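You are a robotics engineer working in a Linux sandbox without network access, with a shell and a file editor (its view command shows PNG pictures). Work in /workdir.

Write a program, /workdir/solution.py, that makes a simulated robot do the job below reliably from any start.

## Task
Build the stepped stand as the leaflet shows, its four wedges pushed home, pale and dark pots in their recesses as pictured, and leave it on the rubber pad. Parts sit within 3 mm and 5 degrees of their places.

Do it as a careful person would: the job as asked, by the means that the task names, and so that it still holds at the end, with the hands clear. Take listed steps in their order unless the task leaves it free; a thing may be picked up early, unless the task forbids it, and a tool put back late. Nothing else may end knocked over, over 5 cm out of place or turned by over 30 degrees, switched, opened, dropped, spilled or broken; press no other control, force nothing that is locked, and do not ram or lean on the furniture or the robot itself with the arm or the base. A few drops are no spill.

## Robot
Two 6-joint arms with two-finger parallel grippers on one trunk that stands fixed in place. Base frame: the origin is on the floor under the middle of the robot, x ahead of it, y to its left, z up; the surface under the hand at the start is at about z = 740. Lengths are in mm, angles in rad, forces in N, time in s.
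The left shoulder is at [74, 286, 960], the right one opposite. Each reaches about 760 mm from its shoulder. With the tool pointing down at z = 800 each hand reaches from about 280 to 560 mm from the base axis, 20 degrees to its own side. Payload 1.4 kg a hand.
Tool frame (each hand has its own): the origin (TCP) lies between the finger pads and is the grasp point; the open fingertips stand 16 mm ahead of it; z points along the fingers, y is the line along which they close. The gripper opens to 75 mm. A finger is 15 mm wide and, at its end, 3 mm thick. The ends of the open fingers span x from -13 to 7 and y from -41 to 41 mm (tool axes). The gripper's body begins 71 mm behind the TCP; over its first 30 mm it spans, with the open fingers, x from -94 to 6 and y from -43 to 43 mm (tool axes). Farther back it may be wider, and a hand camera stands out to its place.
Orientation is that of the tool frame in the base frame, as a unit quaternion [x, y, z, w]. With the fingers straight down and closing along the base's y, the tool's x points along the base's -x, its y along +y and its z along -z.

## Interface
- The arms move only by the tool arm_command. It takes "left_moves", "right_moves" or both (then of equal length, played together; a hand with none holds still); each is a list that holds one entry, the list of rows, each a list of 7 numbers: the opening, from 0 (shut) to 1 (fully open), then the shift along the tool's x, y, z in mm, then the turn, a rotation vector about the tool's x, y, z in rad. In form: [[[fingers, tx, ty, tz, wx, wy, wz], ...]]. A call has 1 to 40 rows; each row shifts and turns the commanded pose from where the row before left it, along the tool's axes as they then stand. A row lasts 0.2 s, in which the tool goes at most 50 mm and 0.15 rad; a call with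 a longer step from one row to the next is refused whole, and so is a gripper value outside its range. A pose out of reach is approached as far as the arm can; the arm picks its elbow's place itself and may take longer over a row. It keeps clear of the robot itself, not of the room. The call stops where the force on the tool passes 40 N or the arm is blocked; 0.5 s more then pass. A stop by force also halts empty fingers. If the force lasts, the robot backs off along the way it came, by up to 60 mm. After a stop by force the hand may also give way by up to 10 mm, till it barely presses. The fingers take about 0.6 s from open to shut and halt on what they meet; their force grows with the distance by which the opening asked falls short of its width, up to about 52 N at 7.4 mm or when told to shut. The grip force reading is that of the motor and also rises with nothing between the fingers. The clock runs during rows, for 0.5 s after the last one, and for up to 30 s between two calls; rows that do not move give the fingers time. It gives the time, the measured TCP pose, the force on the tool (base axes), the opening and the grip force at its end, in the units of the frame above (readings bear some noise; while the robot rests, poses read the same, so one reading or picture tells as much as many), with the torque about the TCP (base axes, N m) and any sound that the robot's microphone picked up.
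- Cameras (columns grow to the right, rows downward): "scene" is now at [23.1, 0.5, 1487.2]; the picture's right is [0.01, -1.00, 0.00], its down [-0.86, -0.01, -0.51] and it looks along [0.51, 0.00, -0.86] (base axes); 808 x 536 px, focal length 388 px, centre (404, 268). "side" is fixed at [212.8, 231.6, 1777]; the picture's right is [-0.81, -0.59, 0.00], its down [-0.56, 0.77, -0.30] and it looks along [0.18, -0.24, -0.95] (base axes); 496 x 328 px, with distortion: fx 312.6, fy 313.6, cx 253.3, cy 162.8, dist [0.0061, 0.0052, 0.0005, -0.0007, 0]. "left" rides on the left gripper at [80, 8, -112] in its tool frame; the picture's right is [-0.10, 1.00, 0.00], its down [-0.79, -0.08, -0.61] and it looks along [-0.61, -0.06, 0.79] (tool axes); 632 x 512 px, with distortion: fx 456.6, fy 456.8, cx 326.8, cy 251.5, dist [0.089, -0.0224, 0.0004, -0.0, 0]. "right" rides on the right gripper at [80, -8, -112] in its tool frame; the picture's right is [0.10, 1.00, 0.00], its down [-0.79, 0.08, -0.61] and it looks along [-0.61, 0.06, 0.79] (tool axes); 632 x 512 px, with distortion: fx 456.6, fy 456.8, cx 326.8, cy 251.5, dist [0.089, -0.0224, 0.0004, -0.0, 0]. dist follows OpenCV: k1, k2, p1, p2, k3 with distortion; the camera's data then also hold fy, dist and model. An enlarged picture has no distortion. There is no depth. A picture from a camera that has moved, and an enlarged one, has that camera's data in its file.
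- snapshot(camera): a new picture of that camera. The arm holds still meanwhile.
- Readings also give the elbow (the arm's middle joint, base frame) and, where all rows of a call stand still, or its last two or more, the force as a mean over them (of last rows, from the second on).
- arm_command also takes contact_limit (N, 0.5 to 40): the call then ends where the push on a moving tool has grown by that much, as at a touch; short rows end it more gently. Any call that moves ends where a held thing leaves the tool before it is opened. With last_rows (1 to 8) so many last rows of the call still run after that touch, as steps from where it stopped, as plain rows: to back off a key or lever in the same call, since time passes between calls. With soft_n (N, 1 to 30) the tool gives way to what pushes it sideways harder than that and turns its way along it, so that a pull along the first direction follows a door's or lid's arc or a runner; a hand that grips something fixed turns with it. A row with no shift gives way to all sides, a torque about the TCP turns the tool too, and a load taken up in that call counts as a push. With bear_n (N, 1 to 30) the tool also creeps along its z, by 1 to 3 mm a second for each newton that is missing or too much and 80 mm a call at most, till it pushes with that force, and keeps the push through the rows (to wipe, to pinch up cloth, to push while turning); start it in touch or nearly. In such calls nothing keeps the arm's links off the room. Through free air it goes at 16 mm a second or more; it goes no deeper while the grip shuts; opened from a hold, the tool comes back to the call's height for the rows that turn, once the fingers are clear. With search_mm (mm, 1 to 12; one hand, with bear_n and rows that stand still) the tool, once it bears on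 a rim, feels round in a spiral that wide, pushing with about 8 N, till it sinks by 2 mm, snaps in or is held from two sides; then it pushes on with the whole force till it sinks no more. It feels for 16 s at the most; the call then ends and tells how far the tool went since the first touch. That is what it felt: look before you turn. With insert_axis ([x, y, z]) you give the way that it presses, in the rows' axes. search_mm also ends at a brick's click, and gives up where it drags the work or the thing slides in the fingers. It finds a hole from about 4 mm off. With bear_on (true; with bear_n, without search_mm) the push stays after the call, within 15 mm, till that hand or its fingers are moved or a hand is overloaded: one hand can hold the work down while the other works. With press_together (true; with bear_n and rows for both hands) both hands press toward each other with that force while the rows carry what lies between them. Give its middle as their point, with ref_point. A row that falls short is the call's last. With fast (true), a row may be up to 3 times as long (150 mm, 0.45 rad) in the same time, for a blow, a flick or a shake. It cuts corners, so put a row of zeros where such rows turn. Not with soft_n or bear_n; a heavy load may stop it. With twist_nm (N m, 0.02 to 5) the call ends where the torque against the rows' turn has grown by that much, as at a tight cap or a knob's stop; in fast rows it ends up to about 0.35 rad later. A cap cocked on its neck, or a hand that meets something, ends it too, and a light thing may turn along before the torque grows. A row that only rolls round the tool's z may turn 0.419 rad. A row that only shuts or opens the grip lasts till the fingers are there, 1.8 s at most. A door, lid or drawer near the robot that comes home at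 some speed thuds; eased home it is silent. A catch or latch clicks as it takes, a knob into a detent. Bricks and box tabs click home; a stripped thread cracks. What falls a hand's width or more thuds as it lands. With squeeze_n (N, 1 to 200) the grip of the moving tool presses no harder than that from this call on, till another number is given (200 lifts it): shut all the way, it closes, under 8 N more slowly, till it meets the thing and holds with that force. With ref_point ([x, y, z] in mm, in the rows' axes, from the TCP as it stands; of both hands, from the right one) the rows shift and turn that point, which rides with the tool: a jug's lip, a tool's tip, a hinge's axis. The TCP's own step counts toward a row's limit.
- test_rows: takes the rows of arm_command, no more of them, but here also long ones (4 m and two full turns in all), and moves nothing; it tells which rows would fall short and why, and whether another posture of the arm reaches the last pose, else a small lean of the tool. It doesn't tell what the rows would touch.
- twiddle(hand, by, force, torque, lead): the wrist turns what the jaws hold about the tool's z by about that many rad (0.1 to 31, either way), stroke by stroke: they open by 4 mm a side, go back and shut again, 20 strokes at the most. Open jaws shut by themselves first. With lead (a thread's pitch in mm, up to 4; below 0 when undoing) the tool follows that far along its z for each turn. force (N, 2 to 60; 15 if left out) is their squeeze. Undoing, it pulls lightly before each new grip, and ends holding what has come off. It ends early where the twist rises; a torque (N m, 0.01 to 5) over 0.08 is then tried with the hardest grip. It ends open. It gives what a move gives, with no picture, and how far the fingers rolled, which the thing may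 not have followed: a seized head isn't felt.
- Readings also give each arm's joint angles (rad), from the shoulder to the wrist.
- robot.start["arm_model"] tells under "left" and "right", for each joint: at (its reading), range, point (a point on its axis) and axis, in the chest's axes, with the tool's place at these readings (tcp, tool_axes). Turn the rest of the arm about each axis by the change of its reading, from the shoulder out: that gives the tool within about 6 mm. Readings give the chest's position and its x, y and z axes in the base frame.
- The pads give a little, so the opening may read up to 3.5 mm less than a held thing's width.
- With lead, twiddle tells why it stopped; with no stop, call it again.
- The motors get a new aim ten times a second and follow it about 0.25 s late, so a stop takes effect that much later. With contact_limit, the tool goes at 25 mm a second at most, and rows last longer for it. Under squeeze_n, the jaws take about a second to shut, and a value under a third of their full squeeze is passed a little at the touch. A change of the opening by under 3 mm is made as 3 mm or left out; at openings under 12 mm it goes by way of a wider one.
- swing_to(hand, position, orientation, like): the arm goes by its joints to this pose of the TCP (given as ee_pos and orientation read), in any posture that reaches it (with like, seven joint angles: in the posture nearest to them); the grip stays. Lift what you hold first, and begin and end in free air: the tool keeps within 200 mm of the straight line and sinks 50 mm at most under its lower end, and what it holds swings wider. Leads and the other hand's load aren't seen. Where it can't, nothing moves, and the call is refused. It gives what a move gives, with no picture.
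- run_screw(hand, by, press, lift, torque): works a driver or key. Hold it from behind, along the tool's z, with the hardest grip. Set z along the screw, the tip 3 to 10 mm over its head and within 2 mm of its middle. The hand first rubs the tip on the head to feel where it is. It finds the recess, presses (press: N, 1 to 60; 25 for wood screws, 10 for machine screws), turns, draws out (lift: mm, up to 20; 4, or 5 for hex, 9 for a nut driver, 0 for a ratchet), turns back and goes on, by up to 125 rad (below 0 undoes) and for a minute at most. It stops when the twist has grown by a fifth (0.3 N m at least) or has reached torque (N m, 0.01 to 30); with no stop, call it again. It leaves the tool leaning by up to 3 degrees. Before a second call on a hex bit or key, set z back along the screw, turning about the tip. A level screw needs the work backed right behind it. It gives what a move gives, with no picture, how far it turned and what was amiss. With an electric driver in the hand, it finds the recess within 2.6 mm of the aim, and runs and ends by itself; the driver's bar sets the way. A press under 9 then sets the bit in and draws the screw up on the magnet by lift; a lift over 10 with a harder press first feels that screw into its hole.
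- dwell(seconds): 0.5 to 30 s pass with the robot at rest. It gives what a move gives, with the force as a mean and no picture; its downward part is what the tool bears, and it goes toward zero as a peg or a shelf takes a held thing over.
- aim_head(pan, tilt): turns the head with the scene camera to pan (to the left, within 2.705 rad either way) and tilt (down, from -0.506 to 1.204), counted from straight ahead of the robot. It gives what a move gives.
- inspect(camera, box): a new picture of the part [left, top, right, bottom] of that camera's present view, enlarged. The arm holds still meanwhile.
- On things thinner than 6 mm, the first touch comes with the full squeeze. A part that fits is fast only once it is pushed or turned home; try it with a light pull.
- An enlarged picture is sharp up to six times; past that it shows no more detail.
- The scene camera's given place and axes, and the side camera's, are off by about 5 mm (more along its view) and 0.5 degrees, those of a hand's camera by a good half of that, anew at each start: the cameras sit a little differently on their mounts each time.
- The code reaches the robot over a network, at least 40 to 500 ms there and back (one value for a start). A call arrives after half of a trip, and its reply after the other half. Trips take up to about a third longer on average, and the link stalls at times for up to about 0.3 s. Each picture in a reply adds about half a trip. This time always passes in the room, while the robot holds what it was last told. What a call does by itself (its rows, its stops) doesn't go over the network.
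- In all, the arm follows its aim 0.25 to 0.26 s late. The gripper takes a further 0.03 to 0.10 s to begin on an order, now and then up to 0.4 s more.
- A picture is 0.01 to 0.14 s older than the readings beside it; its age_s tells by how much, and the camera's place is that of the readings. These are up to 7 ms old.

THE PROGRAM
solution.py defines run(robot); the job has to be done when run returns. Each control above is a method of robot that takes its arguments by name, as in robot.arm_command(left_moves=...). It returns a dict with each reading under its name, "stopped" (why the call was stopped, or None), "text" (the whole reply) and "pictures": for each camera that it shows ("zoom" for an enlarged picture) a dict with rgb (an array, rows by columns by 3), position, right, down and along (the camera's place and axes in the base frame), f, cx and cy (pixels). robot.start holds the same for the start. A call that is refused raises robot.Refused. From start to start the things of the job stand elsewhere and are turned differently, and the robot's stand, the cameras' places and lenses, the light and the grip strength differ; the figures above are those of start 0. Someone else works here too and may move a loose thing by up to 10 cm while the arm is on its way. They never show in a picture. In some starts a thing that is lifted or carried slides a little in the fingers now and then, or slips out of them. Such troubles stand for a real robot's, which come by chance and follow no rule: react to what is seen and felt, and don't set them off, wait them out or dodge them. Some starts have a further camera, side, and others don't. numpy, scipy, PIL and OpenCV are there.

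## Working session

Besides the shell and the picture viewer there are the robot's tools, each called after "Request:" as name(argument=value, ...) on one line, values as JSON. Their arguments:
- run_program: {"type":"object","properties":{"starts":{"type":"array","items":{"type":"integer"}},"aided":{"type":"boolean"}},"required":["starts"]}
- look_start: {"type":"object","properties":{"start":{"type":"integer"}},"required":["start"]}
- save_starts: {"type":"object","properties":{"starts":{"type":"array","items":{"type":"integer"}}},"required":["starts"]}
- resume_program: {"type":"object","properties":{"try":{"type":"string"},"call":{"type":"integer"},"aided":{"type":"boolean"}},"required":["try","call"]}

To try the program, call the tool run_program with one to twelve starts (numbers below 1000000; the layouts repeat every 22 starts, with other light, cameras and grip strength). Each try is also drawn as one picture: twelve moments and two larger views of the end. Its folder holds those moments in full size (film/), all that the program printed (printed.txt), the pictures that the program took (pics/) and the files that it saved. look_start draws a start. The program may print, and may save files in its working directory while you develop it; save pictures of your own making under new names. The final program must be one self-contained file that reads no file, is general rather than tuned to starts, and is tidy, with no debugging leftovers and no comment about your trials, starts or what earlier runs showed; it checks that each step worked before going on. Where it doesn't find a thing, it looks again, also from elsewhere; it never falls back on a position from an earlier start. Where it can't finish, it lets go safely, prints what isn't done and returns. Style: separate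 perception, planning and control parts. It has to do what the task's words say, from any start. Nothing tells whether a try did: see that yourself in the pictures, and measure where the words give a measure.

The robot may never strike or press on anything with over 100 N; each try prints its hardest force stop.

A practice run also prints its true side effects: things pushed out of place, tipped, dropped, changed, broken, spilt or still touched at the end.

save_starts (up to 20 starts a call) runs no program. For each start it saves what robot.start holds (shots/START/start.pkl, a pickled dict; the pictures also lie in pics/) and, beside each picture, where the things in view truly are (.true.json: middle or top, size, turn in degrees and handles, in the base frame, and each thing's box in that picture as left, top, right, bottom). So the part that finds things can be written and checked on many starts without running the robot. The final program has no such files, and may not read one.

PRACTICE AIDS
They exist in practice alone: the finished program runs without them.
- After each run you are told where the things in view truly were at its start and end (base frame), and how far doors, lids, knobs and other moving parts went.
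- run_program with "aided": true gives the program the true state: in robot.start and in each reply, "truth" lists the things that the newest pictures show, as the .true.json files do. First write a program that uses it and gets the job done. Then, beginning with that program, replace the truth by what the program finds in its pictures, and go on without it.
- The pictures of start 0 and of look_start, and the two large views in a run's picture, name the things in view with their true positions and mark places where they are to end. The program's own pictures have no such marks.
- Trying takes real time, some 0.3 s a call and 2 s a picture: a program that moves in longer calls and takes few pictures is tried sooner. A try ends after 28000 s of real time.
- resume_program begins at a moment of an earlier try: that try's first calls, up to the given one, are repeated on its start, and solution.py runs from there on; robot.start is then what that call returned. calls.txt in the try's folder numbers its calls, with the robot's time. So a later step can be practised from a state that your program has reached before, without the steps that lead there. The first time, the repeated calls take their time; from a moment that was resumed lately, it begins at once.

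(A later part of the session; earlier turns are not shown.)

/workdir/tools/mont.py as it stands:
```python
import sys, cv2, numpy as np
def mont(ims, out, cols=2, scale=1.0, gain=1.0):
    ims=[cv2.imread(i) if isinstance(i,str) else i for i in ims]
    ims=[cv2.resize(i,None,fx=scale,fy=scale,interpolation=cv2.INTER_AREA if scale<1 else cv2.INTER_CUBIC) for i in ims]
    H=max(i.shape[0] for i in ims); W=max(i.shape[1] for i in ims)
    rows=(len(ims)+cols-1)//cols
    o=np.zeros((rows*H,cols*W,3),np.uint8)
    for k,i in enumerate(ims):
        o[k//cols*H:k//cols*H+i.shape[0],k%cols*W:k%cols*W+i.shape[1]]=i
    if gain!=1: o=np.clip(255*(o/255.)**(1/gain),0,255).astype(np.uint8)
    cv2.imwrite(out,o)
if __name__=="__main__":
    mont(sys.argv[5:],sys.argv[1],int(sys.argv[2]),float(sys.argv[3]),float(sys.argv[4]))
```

```bash
cd /workdir && cat src/d_vision.py src/e_find.py src/g_plan.py
```

```text
# ---------------------------------------------------------------- perception: fitting solids to pictures

def spread(shift, turn):
    """Covariance of a pose from standard deviations in mm and degrees along its own axes."""
    return np.diag(np.concatenate([np.broadcast_to(shift, 3), np.radians(np.broadcast_to(turn, 3))]).astype(float) ** 2)


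class Body:
    """A rigid thing. Its pose is held relative to what carries it. Two covariances along its own axes tell how well
    that pose is known (doubt) and how far it goes off if the thing is disturbed (surprise)."""

    surprise = np.zeros((6, 6))

    def __init__(self, name, shape, local, parent=None, doubt=None):
        self.name, self.shape, self.local, self.parent = name, shape, local, parent
        self.doubt = spread(0.1, 0.02) if doubt is None else doubt

    @property
    def T(self):
        return self.local if self.parent is None else self.parent.T @ self.local

    @T.setter
    def T(self, T):
        self.local = T if self.parent is None else inv(self.parent.T) @ T

    def attach(self, parent):
        T, self.parent = self.T, parent
        self.T = T

    def chain(self):
        return [self] + (self.parent.chain() if self.parent else [])

    def at(self, point):
        return apply(self.T, point)


class View:
    """One picture with its lens; the camera is a body."""

    def __init__(self, picture, camera):
        self.camera = camera
        self.rgb = np.asarray(picture["rgb"])
        self.size = np.array(self.rgb.shape[1::-1])
        self.focal = np.array([picture["f"], picture.get("fy", picture["f"])], float)
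        self.centre = np.array([picture["cx"], picture["cy"]], float) - 0.5
        self.dist = np.array(picture.get("dist", np.zeros(5)), float)
        self.tones = np.log(cv2.GaussianBlur(self.rgb.astype(np.float32), (0, 0), 0.9) + 12)

    def project(self, points):
        """Pixels of points in the room, and their depths."""
        q = apply(inv(self.camera.T), points)
        depth = np.maximum(q[..., 2], 1e-3)
        x, y = np.clip(q[..., 0] / depth, -2, 2), np.clip(q[..., 1] / depth, -2, 2)
        k1, k2, p1, p2, k3 = self.dist
        r2 = np.minimum(x * x + y * y, 1.5)
        gain = 1 + r2 * (k1 + r2 * (k2 + r2 * k3))
        bent = np.stack([x * gain + 2 * p1 * x * y + p2 * (r2 + 2 * x * x),
                         y * gain + 2 * p2 * x * y + p1 * (r2 + 2 * y * y)], -1)
        return bent * self.focal + self.centre, q[..., 2]

    def shows(self, points, margin=4):
        pixels, depth = self.project(points)
        return (depth > 20) & (pixels > margin).all(-1) & (pixels < self.size - 1 - margin).all(-1)

    def sample(self, image, pixels):
        pixels = pixels.astype(np.float32)
        return cv2.remap(image, pixels[..., 0], pixels[..., 1], cv2.INTER_LINEAR, borderMode=cv2.BORDER_REPLICATE)


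def first_hits(origin, targets, bodies):
    """For rays through the targets: the distance to the first body met, its index and the normal there."""
    rays = targets - origin
    rays /= np.linalg.norm(rays, axis=1, keepdims=True)
    nearest, which, normals = np.full(len(rays), np.inf), np.full(len(rays), -1), np.zeros_like(rays)
    for index, body in enumerate(bodies):
        T, shape = body.T, body.shape
        start, local = apply(inv(T), origin), rays @ T[:3, :3]
        with np.errstate(divide="ignore", invalid="ignore"):
            a, b = (shape.low - start) / local, (shape.high - start) / local
        entry, leave = np.minimum(a, b).max(1), np.maximum(a, b).min(1)
        near = np.flatnonzero((entry <= leave) & (leave > 0) & (entry < nearest))
        if len(near):
            t, n = shape.pierce(start, local[near])
            closer = t < nearest[near]
            near = near[closer]
            nearest[near], which[near], normals[near] = t[closer], index, n[closer] @ T[:3, :3].T
    return nearest, which, normals


class Trace:
    """The creases of one body that one view should show, and the edges that the picture has across them."""

    def __init__(self, view, body, room, screens):
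        self.view, self.body = view, body
        local, tangents = body.shape.edges
        T, eye = body.T, view.camera.T[:3, 3]
        points, tangents = apply(T, local), tangents @ T[:3, :3].T
        keep = np.flatnonzero(view.shows(points, margin=6))
        if len(keep):
            reach = np.linalg.norm(points[keep] - eye, axis=1)
            keep = keep[first_hits(eye, points[keep], room + screens)[0] > reach - 0.5]
        points, tangents = points[keep], tangents[keep]
        sight = points - eye
        reach = np.linalg.norm(sight, axis=1, keepdims=True)
        across = np.cross(sight / reach, tangents)
        lie = np.linalg.norm(across, axis=1, keepdims=True)
        pixel = across / np.maximum(lie, 1e-6) * reach / view.focal[0]
        good = lie[:, 0] > 0.15
        self.warmer = self.brighter = self.telling = np.zeros(0)
        if len(keep):
            sides = [first_hits(eye, points + k * pixel, room) for k in (-2.8, -0.3, 0.3, 2.8)]
            for (_, b0, n0), (_, b1, n1) in (sides[:2], sides[2:]):
                good &= (b0 == b1) & (np.linalg.norm(n0 - n1, axis=1) < 0.3)
            (d0, b0, n0), (d1, b1, n1) = sides[1:3]
            tints = np.array([b.shape.tint for b in room] + [np.nan])
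            contrast = np.nan_to_num(np.sign(tints[b1] - tints[b0]))
            self.warmer = contrast * (np.minimum(tints[b0], tints[b1]) < WOOD)
            self.telling = np.where(contrast == 0, 0.3, 1.0)
            rise = n1[:, 2] - n0[:, 2]
            self.brighter = np.where((tints[b0] == tints[b1]) & (np.abs(rise) > 0.5), np.sign(rise), 0)
            if body.shape.tint == DARK:
                self.brighter = np.where(tints[b0] == DARK, 1, 0) - (tints[b1] == DARK)
                good &= self.brighter != 0
            good &= (tints[b0] != tints[b1]) | (np.linalg.norm(n0 - n1, axis=1) > 0.4)
        self.local = local[keep][good]
        self.warmer, self.brighter, self.telling = self.warmer[good], self.brighter[good], self.telling[good]
        points, tangents, pixel = points[good], tangents[good], pixel[good]
        self.start = view.project(points)[0]
        along = view.project(points + 0.1 * tangents)[0] - self.start
        self.along = along / np.linalg.norm(along, axis=1, keepdims=True)
        self.normal = self.along[:, ::-1] * (1, -1)
        self.normal *= np.sign(((view.project(points + pixel)[0] - self.start) * self.normal).sum(1))[:, None]

    def __len__(self):
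        return len(self.local)

    def linearise(self, free):
        """Each point's present offset along its normal, and how that changes with the free bodies' poses."""
        points = self.body.at(self.local)
        pixels = self.view.project(points)[0]
        pull = np.stack([((self.view.project(points + 0.05 * e)[0] - pixels) * self.normal).sum(1)
                         for e in np.eye(3)], 1) / 0.05
        J = np.zeros((len(points), 6 * len(free)))
        for i, body in enumerate(free):
            sign = (body in self.body.chain()) - (body in self.view.camera.chain())
            if sign:
                T = body.T
                J[:, 6 * i:6 * i + 6] = sign * np.hstack([pull @ T[:3, :3], np.cross(points - T[:3, 3], pull) @ T[:3, :3]])
        return ((pixels - self.start) * self.normal).sum(1), J

    def scan(self, radius):
        """Edge strength (0 to 1) along each normal, kept at its peaks only, and the peaks' exact places."""
        steps = np.arange(-radius - 2, radius + 3)
        line = self.start[:, None] + steps[None, :, None] * self.normal[:, None]
        tones = np.mean([self.view.sample(self.view.tones, line + k * self.along[:, None]) for k in (-2, 0, 2)], 0)
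        slope = (tones[:, 2:] - tones[:, :-2]) / 2
        light, warmth = slope.mean(2), slope[..., 0] - 0.7 * slope[..., 1] - 0.3 * slope[..., 2]
        size = np.sqrt(light ** 2 + 4 * warmth ** 2)
        before, here, after = size[:, :-2], size[:, 1:-1], size[:, 2:]
        peak = (here >= before) & (here > after)
        place = steps[2:-2] + np.where(peak, 0.5 * (before - after) / np.minimum(before - 2 * here + after, -1e-9), 0)
        wrong = (warmth[:, 1:-1] * self.warmer[:, None] < -0.002) | (light[:, 1:-1] * self.brighter[:, None] < 0)
        strength = here ** 2 / (here ** 2 + 0.03 ** 2)
        return np.where(peak, strength * np.where(wrong, 0.25, 1.0), 0), place


class Fit:
    """Moves the free bodies, within their doubts, until the creases of the seen ones lie on the pictures' edges."""

    def __init__(self, views, seen, free, room, screens=()):
        self.views, self.seen, self.free = views, seen, free
        self.room, self.screens = list(room), list(screens)
        self.origins = [b.local.copy() for b in free]
        self.prior = block_diag(*(b.doubt for b in free))
        self.state = np.zeros(6 * len(free))
        self.posterior = self.prior
        self.traces = []

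    def _set(self, state):
        self.state = state
        for body, origin, d in zip(self.free, self.origins, state.reshape(-1, 6)):
            body.local = origin @ pose(d[:3], rot(d[3:]))

    def _gather(self, radius=None):
        traces = (Trace(v, b, self.room, self.screens) for v in self.views for b in self.seen)
        self.traces = [t for t in traces if len(t) >= 4]
        if not self.traces:
            return False
        self.J = np.vstack([t.linearise(self.free)[1] for t in self.traces])
        self.unsure = np.sqrt(((self.J @ self.prior) * self.J).sum(1))
        self.radius = radius or int(np.clip(3 * np.percentile(self.unsure, 90) + 4, 6, 90))
        self.strength, self.place = (np.vstack(a) for a in zip(*(t.scan(self.radius) for t in self.traces)))
        self.share = np.concatenate([np.full(len(t), min(1.0, math.sqrt(40 / len(t)))) for t in self.traces])
        return True

    def _match(self, offset, width):
        """The best edge near each point: how far off it is and how much it counts."""
        miss = self.place - offset[:, None]
        vote = self.strength * np.exp(-0.5 * (miss / width) ** 2)
        rows, best = np.arange(len(miss)), vote.argmax(1)
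        return miss[rows, best], vote[rows, best]

    def _descend(self, step, widths):
        stiffness = np.linalg.inv(self.prior)
        for width in widths:
            miss, vote = self._match(self.J @ step, width)
            weighted = self.J.T * (vote * self.share / max(0.8, 0.7 * width) ** 2)
            posterior = np.linalg.inv(weighted @ self.J + stiffness)
            step = step + posterior @ (weighted @ miss - stiffness @ (self.state + step))
        total = self.state + step
        score = self._match(self.J @ step, 1.2)[1] @ self.share - 0.5 * total @ stiffness @ total
        return score, step, posterior

    def _guesses(self, count):
        """The most promising of many random poses drawn from the prior."""
        rng = np.random.default_rng(0)
        rows = rng.permutation(len(self.J))[:400]
        J, root = self.J[rows], np.linalg.cholesky(self.prior)
        scale = max(1.5, 0.22 * np.median(self.unsure))
        draws = rng.standard_normal((count, len(root))) * rng.uniform(0.5, 1.4, (count, 1))
        for shrink in (1.0, 0.5):
            width = max(1.5, scale * shrink)
            span = np.arange(-self.radius, self.radius + 1)
            soft = np.max([np.roll(self.strength[rows], k, 1) * math.exp(-0.5 * (k / width) ** 2)
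                           for k in range(-int(2 * width), int(2 * width) + 1)], 0)
            soft -= soft.mean(1, keepdims=True)
            columns = np.rint(draws @ (J @ root).T).astype(int) + self.radius
            gain = soft[np.arange(len(rows)), np.clip(columns, 0, len(span) - 1)] * ((columns >= 0) & (columns < len(span)))
            order = np.argsort(0.5 * (draws ** 2).sum(1) - gain @ self.share[rows])
            best = draws[order[:12]]
            draws = np.vstack([best, np.repeat(best, count // 24, 0)
                               + 0.22 * rng.standard_normal((count // 24 * 12, len(root)))])
        return best[:8] @ root.T, width

    def solve(self):
        if not self._gather():
            return self
        starts, width = [np.zeros_like(self.state)], 2.0
        if np.percentile(self.unsure, 80) > 2:
            guesses, width = self._guesses(3000)
            starts += list(guesses)
        widths = list(np.geomspace(1.5 * width, 1.2, 7))
        self._set(self.state + max((self._descend(s, widths) for s in starts), key=lambda r: r[0])[1])
        for widths in ((2.0, 1.6, 1.3, 1.0, 1.0), (1.2, 1.0, 0.9, 0.9)):
            if self._gather(radius=6):
                _, step, self.posterior = self._descend(np.zeros_like(self.state), widths)
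                self._set(self.state + step)
                self.votes = self._match(self.J @ step, 1.2)[1]
        return self

    def support(self, body=None, view=None):
        """How many crease points were in sight, and their mean edge strength; those between like colours count less."""
        weights = [(body in [None] + t.body.chain() and view in (None, t.view)) * t.telling for t in self.traces]
        weights = np.concatenate(weights + [[]])
        count = np.count_nonzero(weights)
        return count, float(self.votes @ weights / weights.sum()) if count else 0.0

    def keep(self):
        for i, body in enumerate(self.free):
            body.doubt = self.posterior[6 * i:6 * i + 6, 6 * i:6 * i + 6] + spread(0.03, 0.01)

    def undo(self):
        self.found = self.state
        self._set(np.zeros_like(self.state))

    def redo(self):
        self._set(self.found)


# ---------------------------------------------------------------- perception: searching the table for a shape

class Overhead:
    """The edges that some views show, laid onto level planes over a rectangle of the table."""

    STEP = 1.5

    def __init__(self, views, low, high):
        self.views, self.low = views, np.asarray(low, float)
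        xs, ys = (np.arange(a, b, self.STEP) for a, b in zip(low, high))
        self.cells = np.stack(np.meshgrid(xs, ys, indexing="ij"), -1)
        self.fields = {}

    def field(self, z):
        """Edge strength as a complex number whose angle is twice the direction across the edge."""
        if z not in self.fields:
            points = np.dstack([self.cells, np.full(self.cells.shape[:2], float(z))])
            field, finest = np.zeros(points.shape[:2], np.complex64), np.zeros(points.shape[:2])
            for view in self.views:
                pixels, depth = view.project(points)
                detail = np.where(view.shows(points, margin=8), view.focal[0] / np.maximum(depth, 1), 0)
                blur = max(0.3, 0.4 * self.STEP * detail.max())
                tones = view.sample(cv2.GaussianBlur(view.tones, (0, 0), blur), pixels)
                dx, dy = np.gradient(tones, axis=(0, 1))
                slope = dx + 1j * dy
                twice = slope.mean(2) ** 2 + 4 * (slope @ (1, -0.7, -0.3)) ** 2
                field = np.where(detail > finest, twice / (np.abs(twice) + 0.06 ** 2), field)
                finest = np.maximum(detail, finest)
            self.fields[z] = field.astype(np.complex64)
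        return self.fields[z]

    def candidates(self, shape, rest, turns, count, apart):
        """The likeliest poses of a shape that rests like this, over the given turns about the vertical."""
        points, tangents = shape.edges
        points, tangents = apply(rest, points), tangents @ rest[:3, :3].T
        eye = np.array([0, 0, 1e5])
        depth = first_hits(eye, points, [Body("", shape, rest)])[0]
        keep = (np.abs(tangents[:, 2]) < 0.3) & (depth > eye[2] - points[:, 2] - 1.5)
        keep = np.random.default_rng(0).permutation(np.flatnonzero(keep))[:160]
        points, weights = points[keep], tangents[keep, 1] ** 2 - tangents[keep, 0] ** 2
        levels = np.rint(points[:, 2] / 2).astype(int) * 2
        rim = int(np.linalg.norm(points[:, :2], axis=1).max() / self.STEP) + 2
        rows, columns = self.cells.shape[:2]
        best, best_turn = np.full((rows, columns), -1.0, np.float32), np.zeros((rows, columns))
        for turn in turns:
            offsets = np.rint((points @ rot(Z * turn).T)[:, :2] / self.STEP).astype(int) + rim
            score = np.zeros((rows, columns), np.float32)
            for z in np.unique(levels):
                along = np.pad((self.field(z) * np.complex64(np.exp(-2j * turn))).real, rim)
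                for (i, j), weight in zip(offsets[levels == z], weights[levels == z]):
                    (np.add if weight > 0 else np.subtract)(score, along[i:i + rows, j:j + columns], out=score)
            best_turn[score > best] = turn
            best = np.maximum(best, score)
        found = []
        for _ in range(count):
            at = np.unravel_index(best.argmax(), best.shape)
            found.append((float(best[at]) / len(points), pose((*self.cells[at], 0), rot(Z * best_turn[at])) @ rest))
            best[np.linalg.norm(self.cells - self.cells[at], axis=-1) < apart] = -1
        return found


# ---------------------------------------------------------------- planning: clearance, grasps and routes

def hand_pose(point, front, lean=0.0, tip=0.0):
    """The tool at a point, its camera behind it as seen along the level direction front. Its fingers lean to the
    front by lean and, across that, to the left by tip (degrees)."""
    front = unit(front)
    level = np.array([-front, np.cross(Z, front), -Z]).T
    return pose(point, rot(front * math.radians(tip)) @ level @ rot(Y * -math.radians(lean)))


def finger_poses(opening):
    return [(shape, pose(Y * side * opening / 2)) for shape, side in zip(FINGERS, (1, -1))]


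def separation(a, b, b_in_a, enough):
    """The distance between two shapes, or enough if it is more."""
    for solid, points in ((a, apply(b_in_a, b.outline)), (b, apply(inv(b_in_a), a.outline))):
        points = points[((points > solid.low - enough) & (points < solid.high + enough)).all(1)]
        if len(points):
            enough = min(enough, solid.distance(points).min())
    return enough


def overlap(a, b):
    return -separation(a.shape.hull, b.shape.hull, inv(a.T) @ b.T, 0.0)


class Obstacles:
    """Some bodies, as they stand now, to keep clear of."""

    def __init__(self, bodies):
        self.solids = [(b.shape.hull, inv(b.T)) for b in bodies]
        corners = np.array([b.at(b.shape.corners) for b in bodies]).reshape(-1, 8, 3)
        self.low, self.high = corners.min(1), corners.max(1)

    def clearance(self, solids, enough):
        """The least distance from some solids (shape, pose, extra berth), or enough if it is more."""
        for shape, T, berth in solids:
            corners, reach = apply(T, shape.corners), enough + berth
            near = ((self.low < corners.max(0) + reach) & (self.high > corners.min(0) - reach)).all(1)
            for i in np.flatnonzero(near):
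                other, back = self.solids[i]
                enough = separation(other, shape.hull, back @ T, enough + berth) - berth
                if enough <= 0:
                    return enough
        return enough


class Planner:
    """Judges poses of one arm, with what it holds, against all else in the room."""

    SLACK = 0.04

    def __init__(self, arm, world, others, ignore=(), opening=None):
        self.arm = arm
        self.opening = max(arm.opening, arm.order) if opening is None else opening
        self.load = [(b.shape, inv(arm.tool.T) @ b.T) for b in world.parts if arm.tool in b.chain() and b not in ignore]
        bodies = world.things() + world.fences + [b for other in others for b in other.bodies()]
        self.obstacles = Obstacles([b for b in bodies if b not in ignore and arm.tool not in b.chain()])

    def clearance(self, T, enough):
        """How far the arm keeps from everything with the tool at this pose; below 0 if it can't be there."""
        if self.arm.slack(T) < self.SLACK:
            return -99.0
        solids = self.arm.solids(T, self.opening) + [(shape, T @ local, 0) for shape, local in self.load]
        return self.obstacles.clearance(solids, enough)

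    def _passable(self, A, B, margin):
        d, w = gap(A, B)
        n = 2 + int(np.linalg.norm(d) / 12 + np.linalg.norm(w) / 0.07)
        for s in sorted(np.arange(1, n) / n, key=lambda s: abs(s - 0.5)):
            T = between(A, B, s)
            if self.clearance(T, margin(T)) < margin(T) - 0.01:
                return False
        return True

    def _waypoints(self, A, B, count):
        rng = np.random.default_rng(count)
        points = [shifted(T, Z * up) for T in (A, B) for up in (25, 50, 90, 140, 200)]
        qa, qb = self.arm.posture(A), self.arm.posture(B)
        for _ in range(count):
            s = np.clip(rng.uniform(-0.25, 1.25), 0, 1)
            R = rot(Y * -rng.uniform(0, 0.5) * (rng.random() < 0.3)) @ self.arm.kin.forward(qa + s * (qb - qa))[:3, :3]
            p = between(A, B, s)[:3, 3] + rng.normal(0, 0.3 * count ** 0.5 * 15, 3) * (1, 1, 0) + Z * rng.uniform(0, 240)
            points.append(pose(p, R))
        return points

    def route(self, B, room=12.0):
        """Waypoints of a short free way from where the tool is to a pose."""
        A = self.arm.tool.T
        if self.arm.slack(B) < 0:
            raise Trouble("a place is out of reach")
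        ends = [(T[:3, 3], min(room, self.clearance(T, room)) - 1.5) for T in (A, B)]

        def margin(T):
            return min(room, *(have + 0.12 * np.linalg.norm(T[:3, 3] - p) for p, have in ends))

        if self._passable(A, B, margin):
            return [B]
        for count in (60, 250):
            nodes = [A, B] + [T for T in self._waypoints(A, B, count) if self.clearance(T, margin(T)) >= margin(T) - 0.01]
            places, turns = np.array([T[:3, 3] for T in nodes]), np.array([T[:3, :3].ravel() for T in nodes])
            cost = 25 + cdist(places, places) + 50 * cdist(turns, turns)
            free = set()
            for _ in range(6 * count):
                distance, before = dijkstra(cost, indices=1, return_predecessors=True)
                if not np.isfinite(distance[0]):
                    break
                path = [0]
                while path[-1] != 1:
                    path.append(before[path[-1]])
                for i, j in zip(path, path[1:]):
                    if (i, j) not in free and not self._passable(nodes[i], nodes[j], margin):
                        cost[i, j] = cost[j, i] = np.inf
                        break
                    free.add((i, j))
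                else:
                    return [nodes[i] for i in path[1:]]
        if room > 6:
            return self.route(B, room / 2)
        raise Trouble("no free way for the %s arm" % self.arm.side)
```

```bash
cd /workdir && cat src/a_geom.py src/b_kin.py exp/debug.py exp/state.py tools/resume.sh tools/notes.sh tools/build.sh; tools/notes.sh 033 | cut -c1-200
```

```text
import functools
import itertools
import math

import cv2
import numpy as np
from scipy.linalg import block_diag
from scipy.sparse.csgraph import dijkstra
from scipy.spatial import ConvexHull
from scipy.spatial.distance import cdist
from scipy.spatial.transform import Rotation

X, Y, Z = np.eye(3)


def unit(v):
    v = np.asarray(v, float)
    return v / np.linalg.norm(v)


def rot(v):
    """Rotation matrix of a rotation vector."""
    return cv2.Rodrigues(np.asarray(v, float))[0]


def rotvec(R):
    return Rotation.from_matrix(R[:3, :3]).as_rotvec()


def pose(p=(0, 0, 0), R=None):
    T = np.eye(4)
    T[:3, 3] = p
    if R is not None:
        T[:3, :3] = R
    return T


def inv(T):
    R = T[:3, :3].T
    return pose(-R @ T[:3, 3], R)


def apply(T, points):
    return np.asarray(points, float) @ T[:3, :3].T + T[:3, 3]


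def shifted(T, d):
    """The pose moved by d in the outer frame."""
    return pose(T[:3, 3] + np.asarray(d, float), T[:3, :3])


def turned(T, w, about):
    """The pose turned by the rotation vector w about a point, both in the outer frame."""
    R = rot(w)
    return pose(about + R @ (T[:3, 3] - about), R @ T[:3, :3])


def gap(A, B):
    """Shift and turn, in the outer frame, that take pose A to pose B."""
    return B[:3, 3] - A[:3, 3], rotvec(B[:3, :3] @ A[:3, :3].T)


def between(A, B, s):
    d, w = gap(A, B)
    return pose(A[:3, 3] + s * d, rot(s * w) @ A[:3, :3])


def yaw_of(T):
    return math.atan2(T[1, 0], T[0, 0])


def wrap(a, period=2 * math.pi):
    return (a + period / 2) % period - period / 2


class Kinematics:
    """Closed-form kinematics of one arm: a yaw joint, three pitch joints and a two-joint wrist."""

    def __init__(self, model, chest):
        keep = [0, 1, 3, 4, 5, 6]
        self.at = np.array(model["at"])[keep]
        self.limits = np.array(model["range"])[keep]
        self.points = np.array(model["point"])[keep] + chest
        self.axes = np.array([unit(model["axis"][i]) for i in keep])
        u, _, vt = np.linalg.svd(np.array(model["tool_axes"]).T)
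        self.home = pose(np.array(model["tcp"]) + chest, u @ vt)
        p, a = self.points, self.axes
        wrist = p[4] + a[4] * ((p[5] - p[4]) @ a[4])
        self.wrist_in_tool = apply(inv(self.home), wrist)
        self.base = p[0]
        out = np.cross(a[1], Z)
        self.shoulder = np.array([(p[1] - p[0]) @ out, p[1][2]])
        self.lengths = [np.linalg.norm(v) for v in (p[2] - p[1], p[3] - p[2], wrist - p[3])]
        self.bend = math.atan2((p[3] - p[2]) @ out, (p[3] - p[2])[2]) - self.at[1] - self.at[2]
        self.signs = np.sign([a[0][2], a[4] @ out, -a[5] @ self.home[:3, 2]])

    def frames(self, q):
        """The motion of each link from the model's posture to posture q."""
        T, result = np.eye(4), []
        for p, a, angle in zip(self.points, self.axes, np.asarray(q) - self.at):
            R = rot(a * angle)
            T = T @ pose(p - R @ p, R)
            result.append(T)
        return result

    def forward(self, q):
        return self.frames(q)[-1] @ self.home

    def joint_places(self, q):
        return np.array([apply(T, p) for T, p in zip(self.frames(q), self.points)])

    def jacobian(self, q):
        frames = self.frames(q)
        tcp = (frames[-1] @ self.home)[:3, 3]
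        axes = np.array([T[:3, :3] @ a for T, a in zip(frames, self.axes)])
        places = np.array([apply(T, p) for T, p in zip(frames, self.points)])
        return np.vstack([np.cross(axes, tcp - places).T, axes.T])

    def inverse(self, T):
        """Joint angles for a tool pose, or None where it is too far or too near."""
        wrist = apply(T, self.wrist_in_tool)
        dx, dy = wrist[:2] - self.base[:2]
        heading = math.atan2(dy, dx)
        out = np.array([math.cos(heading), math.sin(heading), 0.0])
        side = np.array([-out[1], out[0], 0.0])
        z = T[:3, 2]
        pitch = math.atan2(z @ out, z[2]) % (2 * math.pi)
        upper, fore, drop = self.lengths
        r = math.hypot(dx, dy) - self.shoulder[0] - drop * math.sin(pitch)
        h = wrist[2] - self.shoulder[1] - drop * math.cos(pitch)
        c = (r * r + h * h - upper ** 2 - fore ** 2) / (2 * upper * fore)
        if abs(c) >= 1:
            return None
        elbow = math.acos(c)
        q2 = math.atan2(r, h) - math.atan2(fore * math.sin(elbow), upper + fore * c)
        q3 = elbow - self.bend
        swing = math.asin(max(-1.0, min(1.0, z @ side)))
        back = math.cos(pitch) * out - math.sin(pitch) * Z
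        roll = math.atan2(np.cross(back, T[:3, 0]) @ z, back @ T[:3, 0])
        return np.array([self.signs[0] * heading, q2, q3, pitch - q2 - q3,
                         math.pi / 2 + self.signs[1] * swing, -self.signs[2] * roll])

    def slack(self, q):
        """How far, in rad, a posture keeps from the joints' ends; below 0 if there is none."""
        if q is None:
            return -1.0
        straight = 0.5 * (q[2] + self.bend - 0.15)
        return float(min((q - self.limits[:, 0]).min(), (self.limits[:, 1] - q).min(), straight))


def skew(v):
    return np.cross(np.eye(3), v)


class Calibration:
    """What lies between an arm's readings and its true tool pose, learnt from what the hand's camera sees.

    The state holds a shift and a turn of the base, the joints' offsets, a shift of the tool, and a local rest that
    fades as the arm moves on."""

    BACKLASH = 0.002
    LOCAL = np.array([0.7] * 3 + [0.0028] * 3)

    def __init__(self, kinematics, usual):
        self.kin = kinematics
        self.state = np.zeros(21)
        self.state[7] = 0.008
        spreads = np.r_[5.0, 5.0, 3.0, 0.006, 0.006, 0.01, 0.009, 0.012, 0.016, 0.035, 0.03, 0.045, [2.0] * 3, self.LOCAL]
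        mix = np.eye(21)
        mix[:3, 8:12] = -kinematics.jacobian(usual)[:3, 2:]
        self.doubt = (mix * spreads ** 2) @ mix.T
        self.play = 0.0
        self.q = self.read = None

    def follow(self, q, read):
        """Takes in a new reading."""
        if self.q is not None:
            self.play = float(np.clip(self.play - (q[0] - self.q[0]), -self.BACKLASH, self.BACKLASH))
            d, w = gap(self.read, read)
            way = np.linalg.norm(d) / 80 + np.linalg.norm(w) / 0.4
            fade = np.r_[np.ones(15), [math.exp(-way - 0.1) if way else 1.0] * 6]
            self.state *= fade
            self.doubt *= np.outer(fade, fade)
            self.doubt[15:, 15:] += np.diag((1 - fade[15:] ** 2) * self.LOCAL ** 2)
        self.q, self.read = q, read

    def _parts(self):
        x, base = self.state, self.kin.base
        offsets = x[6:12] + np.eye(6)[0] * self.play
        return shifted(turned(np.eye(4), x[3:6], base), x[:3]), offsets, pose(x[12:15] + x[15:18], rot(x[18:]))

    def true_pose(self):
        base, offsets, tool = self._parts()
        return base @ self.kin.forward(self.q + offsets) @ inv(self.kin.forward(self.q)) @ self.read @ tool

    def posture_for(self, T):
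        """The joint readings at which the tool truly has this pose, or None."""
        base, offsets, tool = self._parts()
        q = self.kin.inverse(inv(base) @ T @ inv(tool))
        return None if q is None else q - offsets

    def _sensitivity(self):
        back = block_diag(*[self.read[:3, :3].T] * 2)
        base = np.block([[np.eye(3), -skew(self.read[:3, 3] - self.kin.base)], [np.zeros((3, 3)), np.eye(3)]])
        return np.hstack([back @ base, back @ self.kin.jacobian(self.q), np.eye(6)[:, :3], np.eye(6)])

    def tool_doubt(self):
        A = self._sensitivity()
        return A @ self.doubt @ A.T

    def learn(self, seen, doubt):
        """Takes in where a fit, begun from true_pose and tool_doubt, has put the tool, and its remaining doubt."""
        A, before = self._sensitivity(), self.tool_doubt()
        gain = self.doubt @ A.T @ np.linalg.inv(before)
        for _ in range(2):
            error = inv(self.true_pose()) @ seen
            self.state += gain @ np.r_[error[:3, 3], rotvec(error)]
        self.doubt -= gain @ (before - doubt) @ gain.T


# ======== development harness ========
import time, traceback, pickle
np.set_printoptions(precision=1, suppress=True, linewidth=200)
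_log = open("log.txt", "w"); _n = dict(call=0, fit=0, t=0.0)
def LOG(*a):
    _log.write("[%d %.0fs] " % (_n["call"], _n["t"]) + " ".join(("%.2f" % v if isinstance(v, float) else str(v)) for v in a) + "\n"); _log.flush()
def P6(T): return "%s %s" % (T[:3, 3], np.degrees(rotvec(T)))
Job.note = Hands.note = lambda self, *a: LOG("NOTE", *a)
_moves, _aims = [], {}
_goal = {}
_play = Arm.play
def play(self, poses, **k):
    _goal[self.side] = poses[-1]
    return _play(self, poses, **k)
Arm.play = play
_send = Arm._send
def send(self, aims, **k):
    _aims[self.side] = [self.kin.inverse(T) for T in aims]
    return _send(self, aims, **k)
Arm._send = send
_call = Rig.call
def call(self, name, **kw):
    r = _call(self, name, **kw); _n["call"] += 1; _n["t"] = r["t"]
    extra = [l for l in r["text"].split("\n") if l and not l.startswith(("t:", "left_", "right_", "chest", "head", "left joints", "right joints"))]
    if name == "arm_command":
        for a in self.arms:
            if a.side + "_moves" in kw:
                _moves.append(dict(side=a.side, q=a.q, held=a.held and a.held.name, aims=_aims.get(a.side), n=_n["call"], F=a.force, goal=a.side in _goal and a.posture(_goal[a.side]), lead=a.lead, sense=a.sense, miss=a.side in _goal and gap(a.tool.T, _goal[a.side])[0]))
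                LOG(" ", a.side[0], len(kw[a.side + "_moves"][0]), "at", a.tool.T[:3, 3], "miss", (gap(a.tool.T, _goal[a.side])[0] if a.side in _goal else ""), "F", a.force, "o", a.opening, *extra)
    else: LOG(name, *extra)
    return r
Rig.call = call
_pic = Rig.picture
def picture(self, camera, box=None):
    _n["call"] += 1
    r = self.robot.snapshot(camera=camera) if box is None else self.robot.inspect(camera=camera, box=box)
    _n["truth"] = r.get("truth")
    return next(iter(r["pictures"].values()))
def TRUE(word):
    t = _n.get("truth") or []
    t = t.get("things", t) if isinstance(t, dict) else t
    return " ".join("%s yaw %s tilt %s z %s;" % (x.get("centre"), x.get("yaw"), x.get("tilt"), x.get("foot_top_z")) for x in t if word in x["name"]) if isinstance(t, list) else str(t)[:300]
Rig.picture = picture
def _draw(fit, view):
    im = np.clip(255 * (view.rgb[..., ::-1] / 255.) ** (1 / 1.3), 0, 255).astype(np.uint8).copy(); k = 0
    for t in fit.traces:
        v = fit.votes[k:k + len(t)]; k += len(t)
        if t.view is not view: continue
        for p, s in zip(view.project(t.body.at(t.local))[0], v):
            c = (0, 255, 0) if s > 0.5 else (0, 255, 255) if s > 0.2 else (0, 0, 255)
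            cv2.circle(im, tuple(int(x) for x in np.rint(p * 16)), 14, c, -1, cv2.LINE_AA, 4)
    return im
_solve = Fit.solve
def solve(self):
    t0 = time.process_time(); _solve(self); _n["fit"] += 1; self.number = _n["fit"]
    LOG("  fit %d %.1fs" % (_n["fit"], time.process_time() - t0), " ".join("%d/%.2f" % self.support(view=v) for v in self.views[:3]), "|",
        "; ".join("%s %d/%.2f d%s %s" % (b.name, *self.support(b), d[:3], np.degrees(d[3:])) for b, d in list(zip(self.free, self.state.reshape(-1, 6)))[:4]))
    if len(self.views) <= 3 and self.traces:
        for i, v in enumerate(self.views): cv2.imwrite("f%03d_%d.jpg" % (_n["fit"], i), _draw(self, v), [cv2.IMWRITE_JPEG_QUALITY, 88])
    return self
Fit.solve = solve
_SAVE = ('first_board', 'stretcher', 'second_board', 'wedges', 'wedge', 'shelves', 'shelf', 'sign', 'pots', 'pot', 'finish')
def _trace(cls, name):
    f = getattr(cls, name)
    def g(self, *a, **k):
        t0 = time.process_time()
        LOG(">", name, *[getattr(v, "name", getattr(v, "side", "")) for v in a])
        if cls is Job and name in _SAVE and not any(x.held for x in self.rig.arms if x.side == "left"):
            save_state(self, "state_%d.pkl" % _n["call"]); LOG("STATE", name, _n["call"])
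        r = f(self, *a, **k)
        if name == "choose": LOG("  chose", r and (r.point, "lean %.0f" % np.degrees(np.arccos(-r.T[2, 2])), "merit %.1f" % r.merit), "%.1fs" % (time.process_time() - t0))
        if name == "route": LOG("  route", [np.round(T[:3, 3]).tolist() for T in r], "%.1fs" % (time.process_time() - t0))
        return r
    setattr(cls, name, g)
for _c, _names in ((Job, [n for n, f in vars(Job).items() if callable(f) and not isinstance(f, staticmethod) and n not in ("note", "__init__")]), (Hands, ("choose", "take", "let_go")), (Planner, ("route",))):
    for _m in _names: _trace(_c, _m)
_Job_init = Job.__init__
def _init(self, robot):
    _Job_init(self, robot); _n["job"] = self
Job.__init__ = _init
_run = run
def run(robot):
    try: _run(robot)
    except BaseException:
        LOG('\n'.join(l for l in traceback.format_exc().split('\n') if l.strip(' ~^') and ' in g' not in l and 'f(self, *a' not in l)); print(traceback.format_exc().strip().split('\n')[-1][-200:])
    for b in _n["job"].world.things(): LOG("END", b.name, P6(b.T))
    save_state(_n["job"], "state_%d.pkl" % _n["call"])
    pickle.dump(_moves, open("moves.pkl", "wb"))
    LOG("cpu %.0f" % time.process_time())
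_wary = Eyes.wary_fit
def wary(self, *a):
    r = _wary(self, *a); LOG("  took", "calm" if r.number < _n["fit"] else "WIDE", r.number); return r
Eyes.wary_fit = wary


import pickle
def _known(): return {id(v): k for k, v in globals().items() if isinstance(v, Shape) or (isinstance(v, type) and v.__module__ == Job.__module__)} | {id(f): "FINGERS[%d]" % i for i, f in enumerate(FINGERS)}
def save_state(job, path):
    names = _known() | {id(job.rig.robot): "robot"}
    class P(pickle.Pickler):
        def persistent_id(self, o): return names.get(id(o))
    with open(path, "wb") as f: P(f).dump(job)
def load_state(path, robot=None):
    class U(pickle.Unpickler):
        def persistent_load(self, n): return robot if n == "robot" else eval(n)
    with open(path, "rb") as f: return U(f).load()
#!/bin/sh
# resume.sh RUNDIR CALL 'python statements using job' [extra]: solution.py that goes on from a saved state
cd /workdir
cat > /tmp/resume.py <<F

def _run(robot):
    job = _n["job"] = load_state("/workdir/runs/$1/state_$2.pkl", robot); _n["call"] = $2
    for arm in job.rig.arms: arm.take_in(robot.start)
    $3
F
tools/build.sh dev $4 /tmp/resume.py
#!/bin/sh
# notes.sh RUN [pattern] [width]: the notes of a run's log
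for d in /workdir/runs/$1*; do echo "== $(basename $d)"; grep -E "${2:-NOTE|STATE|chose|Error|Trouble|Missing|Slipped|File}" $d/log.txt | sed 's/\[[0-9.]*, -[234][0-9.]*, 765.0\] yaw [^;]*;//g; s/NOTE //; s/  */ /g; s/\[ /[/g' | cut -c1-${3:-150}; done
#!/bin/sh
# build.sh [dev [extra files]] : solution.py from src (with the development harness if "dev")
cd /workdir
if [ "$1" = dev ]; then shift; cat src/*.py exp/state.py exp/debug.py "$@" > solution.py; else cat src/*.py > solution.py; fi
python3 -m py_compile solution.py && rm -rf __pycache__
== 033_start6
[196 0s] STATE wedges 196
[199 0s] STATE wedge 199
[199 0s] chose (array([0., 0., 30.]), 'lean 38', 'merit -0.8') 0.1s
[218 334s] line [0.5 0.3 0. ] -1.26
[221 338s] line [0.4 0.2 0. ] -1.20
[222 342s] drive 0.00 -0.01 [0.6 2. 0. ] [-0.7 -1.1 5.5]
[223 343s] drive 3.00 1.96 [0.4 -1.7 -0. ] [-0.7 0.7 8.2]
[224 345s] drive 6.00 4.63 [0.5 -2. -0. ] [0.3 0.1 8.5]
[225 347s] drive 6.00 7.49 [0.3 -1.1 -0. ] [-1. 0.5 8.5]
[226 348s] drive 6.00 10.35 [-0. -1. -0.] [1.5 0.2 8. ]
[227 350s] drive 6.00 13.85 [-0.3 -1.6 -0. ] [0.3 1.1 8.7]
[228 352s] drive 6.00 16.93 [-0.2 -1.8 -0. ] [-0.3 0.3 6.9]
[229 354s] drive 6.00 18.57 [-0.4 -1.9 -0. ] [-0.7 0.7 8. ]
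[230 355s] drive 9.00 19.26 [-0.8 -2.2 -0. ] [0.7 0.5 11.4]
[231 357s] drive 13.50 21.24 [-2.3 -3.9 -0. ] [0.7 2.1 11.5]
[232 359s] drive 20.25 23.46 [-5.2 -5.5 -0. ] [0.8 2.6 17.2]
[233 360s] drive 20.25 23.68 [-5.1 -5.6 -0. ] [1.1 2.8 16.2]
[234 362s] drive 22 24.63 [-6.7 -6.5 -0. ] [1.5 2.9 17.4]
[237 364s] driven 20.42 [292.0, -116.0, 777.0] yaw 90.0 tilt 6 z [756.0, 798.0]; 
[237 364s] seated [0. -97.3 -14.4] [4.7 -5. 90.4] [292.0, -116.0, 777.0] yaw 90.0 tilt 6 z [756.0, 798.0]; 
[240 369s] STATE wedge 240
[240 369s] chose None 0.0s
[241 374s] chose (array([0., 0., 30.]), 'lean 56', 'merit -2.6') 0.1s
[241 374s] chose (array([0., 0., 30.]), 'lean 30', 'merit -0.0') 0.0s
[271 428s] chose (array([0., 0., 30.]), 'lean 56', 'merit -2.6') 0.1s
[289 459s] line [-1.7 -1. 0. ] -1.08
[292 463s] line [-0.5 -0.5 0. ] -1.64
[295 466s] line [2. 0.5 0. ] -1.51
[298 470s] line [-0.8 0. 0. ] -0.98
[301 474s] line [-0.8 -0.3 0. ] -1.38
[304 478s] line [-0.9 0. 0. ] -1.25
[305 481s] drive 0.00 0.28 [-0.9 -2.7 0. ] [-2.5 1. 2. ]
[306 482s] drive 3.00 3.36 [-0.4 1.3 0. ] [-0.1 0.5 5.9]
[307 484s] drive 3.00 4.56 [-0.4 0.7 -0. ] [-0.6 0.1 5.9]
[308 486s] drive 6.00 9.35 [-0.9 1.5 -0. ] [-0.3 -0.8 6. ]
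[309 488s] drive 6.00 12.49 [-1.3 0.6 -0. ] [-0.5 1. 7.2]
[310 489s] drive 6.00 15.44 [-0.8 0.1 -0. ] [-0.7 0.8 7.6]
[311 491s] drive 6.00 17.45 [-0.9 0. -0. ] [-1.4 1.5 9.6]
[312 492s] drive 6.00 17.53 [-0.8 0.1 -0. ] [-0.3 2. 8.3]
[313 494s] drive 9.00 18.21 [-1.5 0.2 -0. ] [-0.8 1.5 11.8]
[314 496s] drive 13.50 19.72 [-3.3 1.5 -0. ] [0.2 0.2 14.6]
[315 498s] drive 20.25 23.51 [-7.8 4.5 -0. ] [0.1 0. 19.3]
[316 499s] drive 20.25 22.42 [-6.7 3.5 -0. ] [-0.6 -0.1 19.1]
[317 501s] drive 22 23.55 [-7.9 4.4 -0. ] [0.5 -0.4 19.6]
[320 503s] driven 18.32 [293.0, -115.0, 778.0] yaw 91.0 tilt 5 z [757.0, 799.0]; [290.0, 85.0, 779.0] yaw -88.0 tilt 5 z [759.0, 800.0]; 
[320 503s] seated [-0.3 98.3 -12.3] [-1.5 -1.7 -91.3] [293.0, -115.0, 778.0] yaw 91.0 tilt 5 z [757.0, 799.0]; [290.0, 85.0, 779.0] yaw -88.0 tilt 5 z
[324 513s] STATE wedge 324
[324 513s] chose None 0.0s
[324 513s] chose (array([0., 0., 30.]), 'lean 4', 'merit -10.4') 0.0s
[324 513s] chose (array([0., 0., 30.]), 'lean 30', 'merit -0.0') 0.0s
[342 545s] chose None 0.0s
 File "solution.py", line 1898, in run
 File "solution.py", line 1913, in _run
 File "solution.py", line 1647, in wedges
 File "solution.py", line 1669, in wedge
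 File "solution.py", line 1299, in take
AttributeError: 'NoneType' object has no attribute 'opening'
```

```bash
cd /workdir && ls runs | tail -8; ls runs/033_start6 | grep -v '^f[0-9]' | head -30; cat tools/fake.py tools/dev.py tools/w2.py; ls shots | tr '\n' ' '
```

```text
026_start6
027_start6
028_start6
029_start6
030_start6
031_start6
032_start6
033_start6
calls.txt
film
film.png
log.txt
moves.pkl
pics
printed.txt
solution.py
state_196.pkl
state_199.pkl
state_240.pkl
state_324.pkl
state_342.pkl
from scene import *
LAY=pickle.load(open('/workdir/tools/layouts.pkl','rb'))
class FakeRobot:
    def __init__(s,st): s.start=pickle.load(open('/workdir/shots/%d/start.pkl'%st,'rb'))
def put(arm,T):
    arm.q=arm.posture(T); arm.read=arm.kin.forward(arm.q); arm.calibration.follow(arm.q,arm.read); arm.refresh()
def fake(st):
    job=Job(FakeRobot(st)); w=job.world; L=LAY[st]; p=L['p']; S=truth_scene(st)
    w.set_pad(pose((*p,744)))
    w.parts+=[Body('board',BOARD,b.T) for b in S['board']]+[Body('shelf',SHELF,T) for _,T in L['sh']]+[Body('stretcher',STRETCHER,T) for _,T in L['sr']]+[Body('pot',POT,T) for _,T in L['po']]
    w.parts+=[Body('wedge',WEDGE,b.T) for b in S['wedge']]+[Body('sign',SIGN,pose((p[0]+175,p[1],745)))]
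    w.fixtures+=[Body('rack',RACK,pose((p[0]-16,p[1]-205,740))),Body('wh',WEDGE_HOLDER,pose((p[0]+155,p[1]-310,740))),Body('sh',SIGN_HOLDER,pose((p[0]+175,p[1],740))),Body('leaflet',LEAFLET,pose((p[0]+255,p[1]+30,740)))]
    for a in job.rig.arms: put(a,job.hands.rest_pose(a))
    return job
def frame(job,off):
    w=job.world; S=w.pad.T@pose((*off,0))
    for b,s in zip(w.of(BOARD),(-1,1)): b.T=S@pose(Y*s*BOARD_Y)
    for b,x in zip(w.of(STRETCHER),MORTISE_X): b.T=S@pose((x,0,27))
    return S
import glob, pickle, time, json, sys
for _f in sorted(glob.glob('/workdir/src/*.py')): exec(compile(open(_f).read(), _f, 'exec'))
from mont import mont
np.set_printoptions(precision=2, suppress=True, linewidth=200)
def camT(p):
    R=np.array([p['right'],p['down'],p['along']]).T
    u,_,vt=np.linalg.svd(R); return pose(p['position'],u@vt)
def load(run):
    d=glob.glob('/workdir/runs/%03d_*'%run)[0] if isinstance(run,int) else run
    L=pickle.load(open(d+'/log.pkl','rb'))
    for i,l in enumerate(L): l['pic']['rgb']=cv2.imread(d+'/s%03d.png'%i)[...,::-1].copy()
    return L
def draw(fit, view, scale=1.0, gain=1.3):
    im=np.clip(255*(view.rgb[...,::-1]/255.)**(1/gain),0,255).astype(np.uint8)
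    im=cv2.resize(im,None,fx=scale,fy=scale,interpolation=cv2.INTER_CUBIC); k=0
    for t in fit.traces:
        v=fit.votes[k:k+len(t)]; k+=len(t)
        if t.view is not view: continue
        for p,s in zip(view.project(t.body.at(t.local))[0],v):
            c=(0,255,0) if s>0.5 else (0,255,255) if s>0.2 else (0,0,255)
            cv2.circle(im,tuple(np.rint(((p+.5)*scale-.5)*16).astype(int)),16,c,-1,cv2.LINE_AA,4)
    return im
def show(b):
    T=b.T; return '%s %s %s'%(b.name,np.round(T[:3,3],2),np.round(np.degrees(rotvec(T)),2))
exec(open('/workdir/exp/state.py').read())
def P6(T): return '%s %s' % (T[:3, 3], np.degrees(rotvec(T)))
from fake import *
def runs(v):
    v=list(v); out=[]
    for a in v:
        if out and a-out[-1][1]<=4: out[-1][1]=a
        else: out.append([a,a])
    return ','.join('%d..%d'%tuple(o) for o in out) or '-'
leans=range(-48,64,4)
G={l:Grasp((0,0,30),X,7,l,spare=12) for l in leans}
for st in (6,7,3,14):
    job=fake(st); S=frame(job,(-10,-14)); w=job.world; H=job.hands
    print('layout',st,LAY[st]['p'])
    for name,p in (('front',(-64.5,0,33)),('frontL',(-64.5,40,33)),('back',(59.5,0,33)),('pad',(0,0,0))):
        line=name
        for a in (-90,-60,-30,0,30,60,90):
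            T=S@pose(p,rot(Z*math.radians(a))); res=[]
            for arm in (job.right,job.left):
                pl=H.planner(arm,[],19)
                res.append(runs(l for l in leans if all(pl.clearance(U,3)>1 and arm.slack(U)>.06 for U in [shifted(T@G[l].T,Z*u) for u in (2,45)])))
            line+=' | %d R %s L %s'%(a,*res)
        print(line)
0 1 10 11 12 13 14 15 16 17 18 19 2 3 4 5 6 7 8 9 
```

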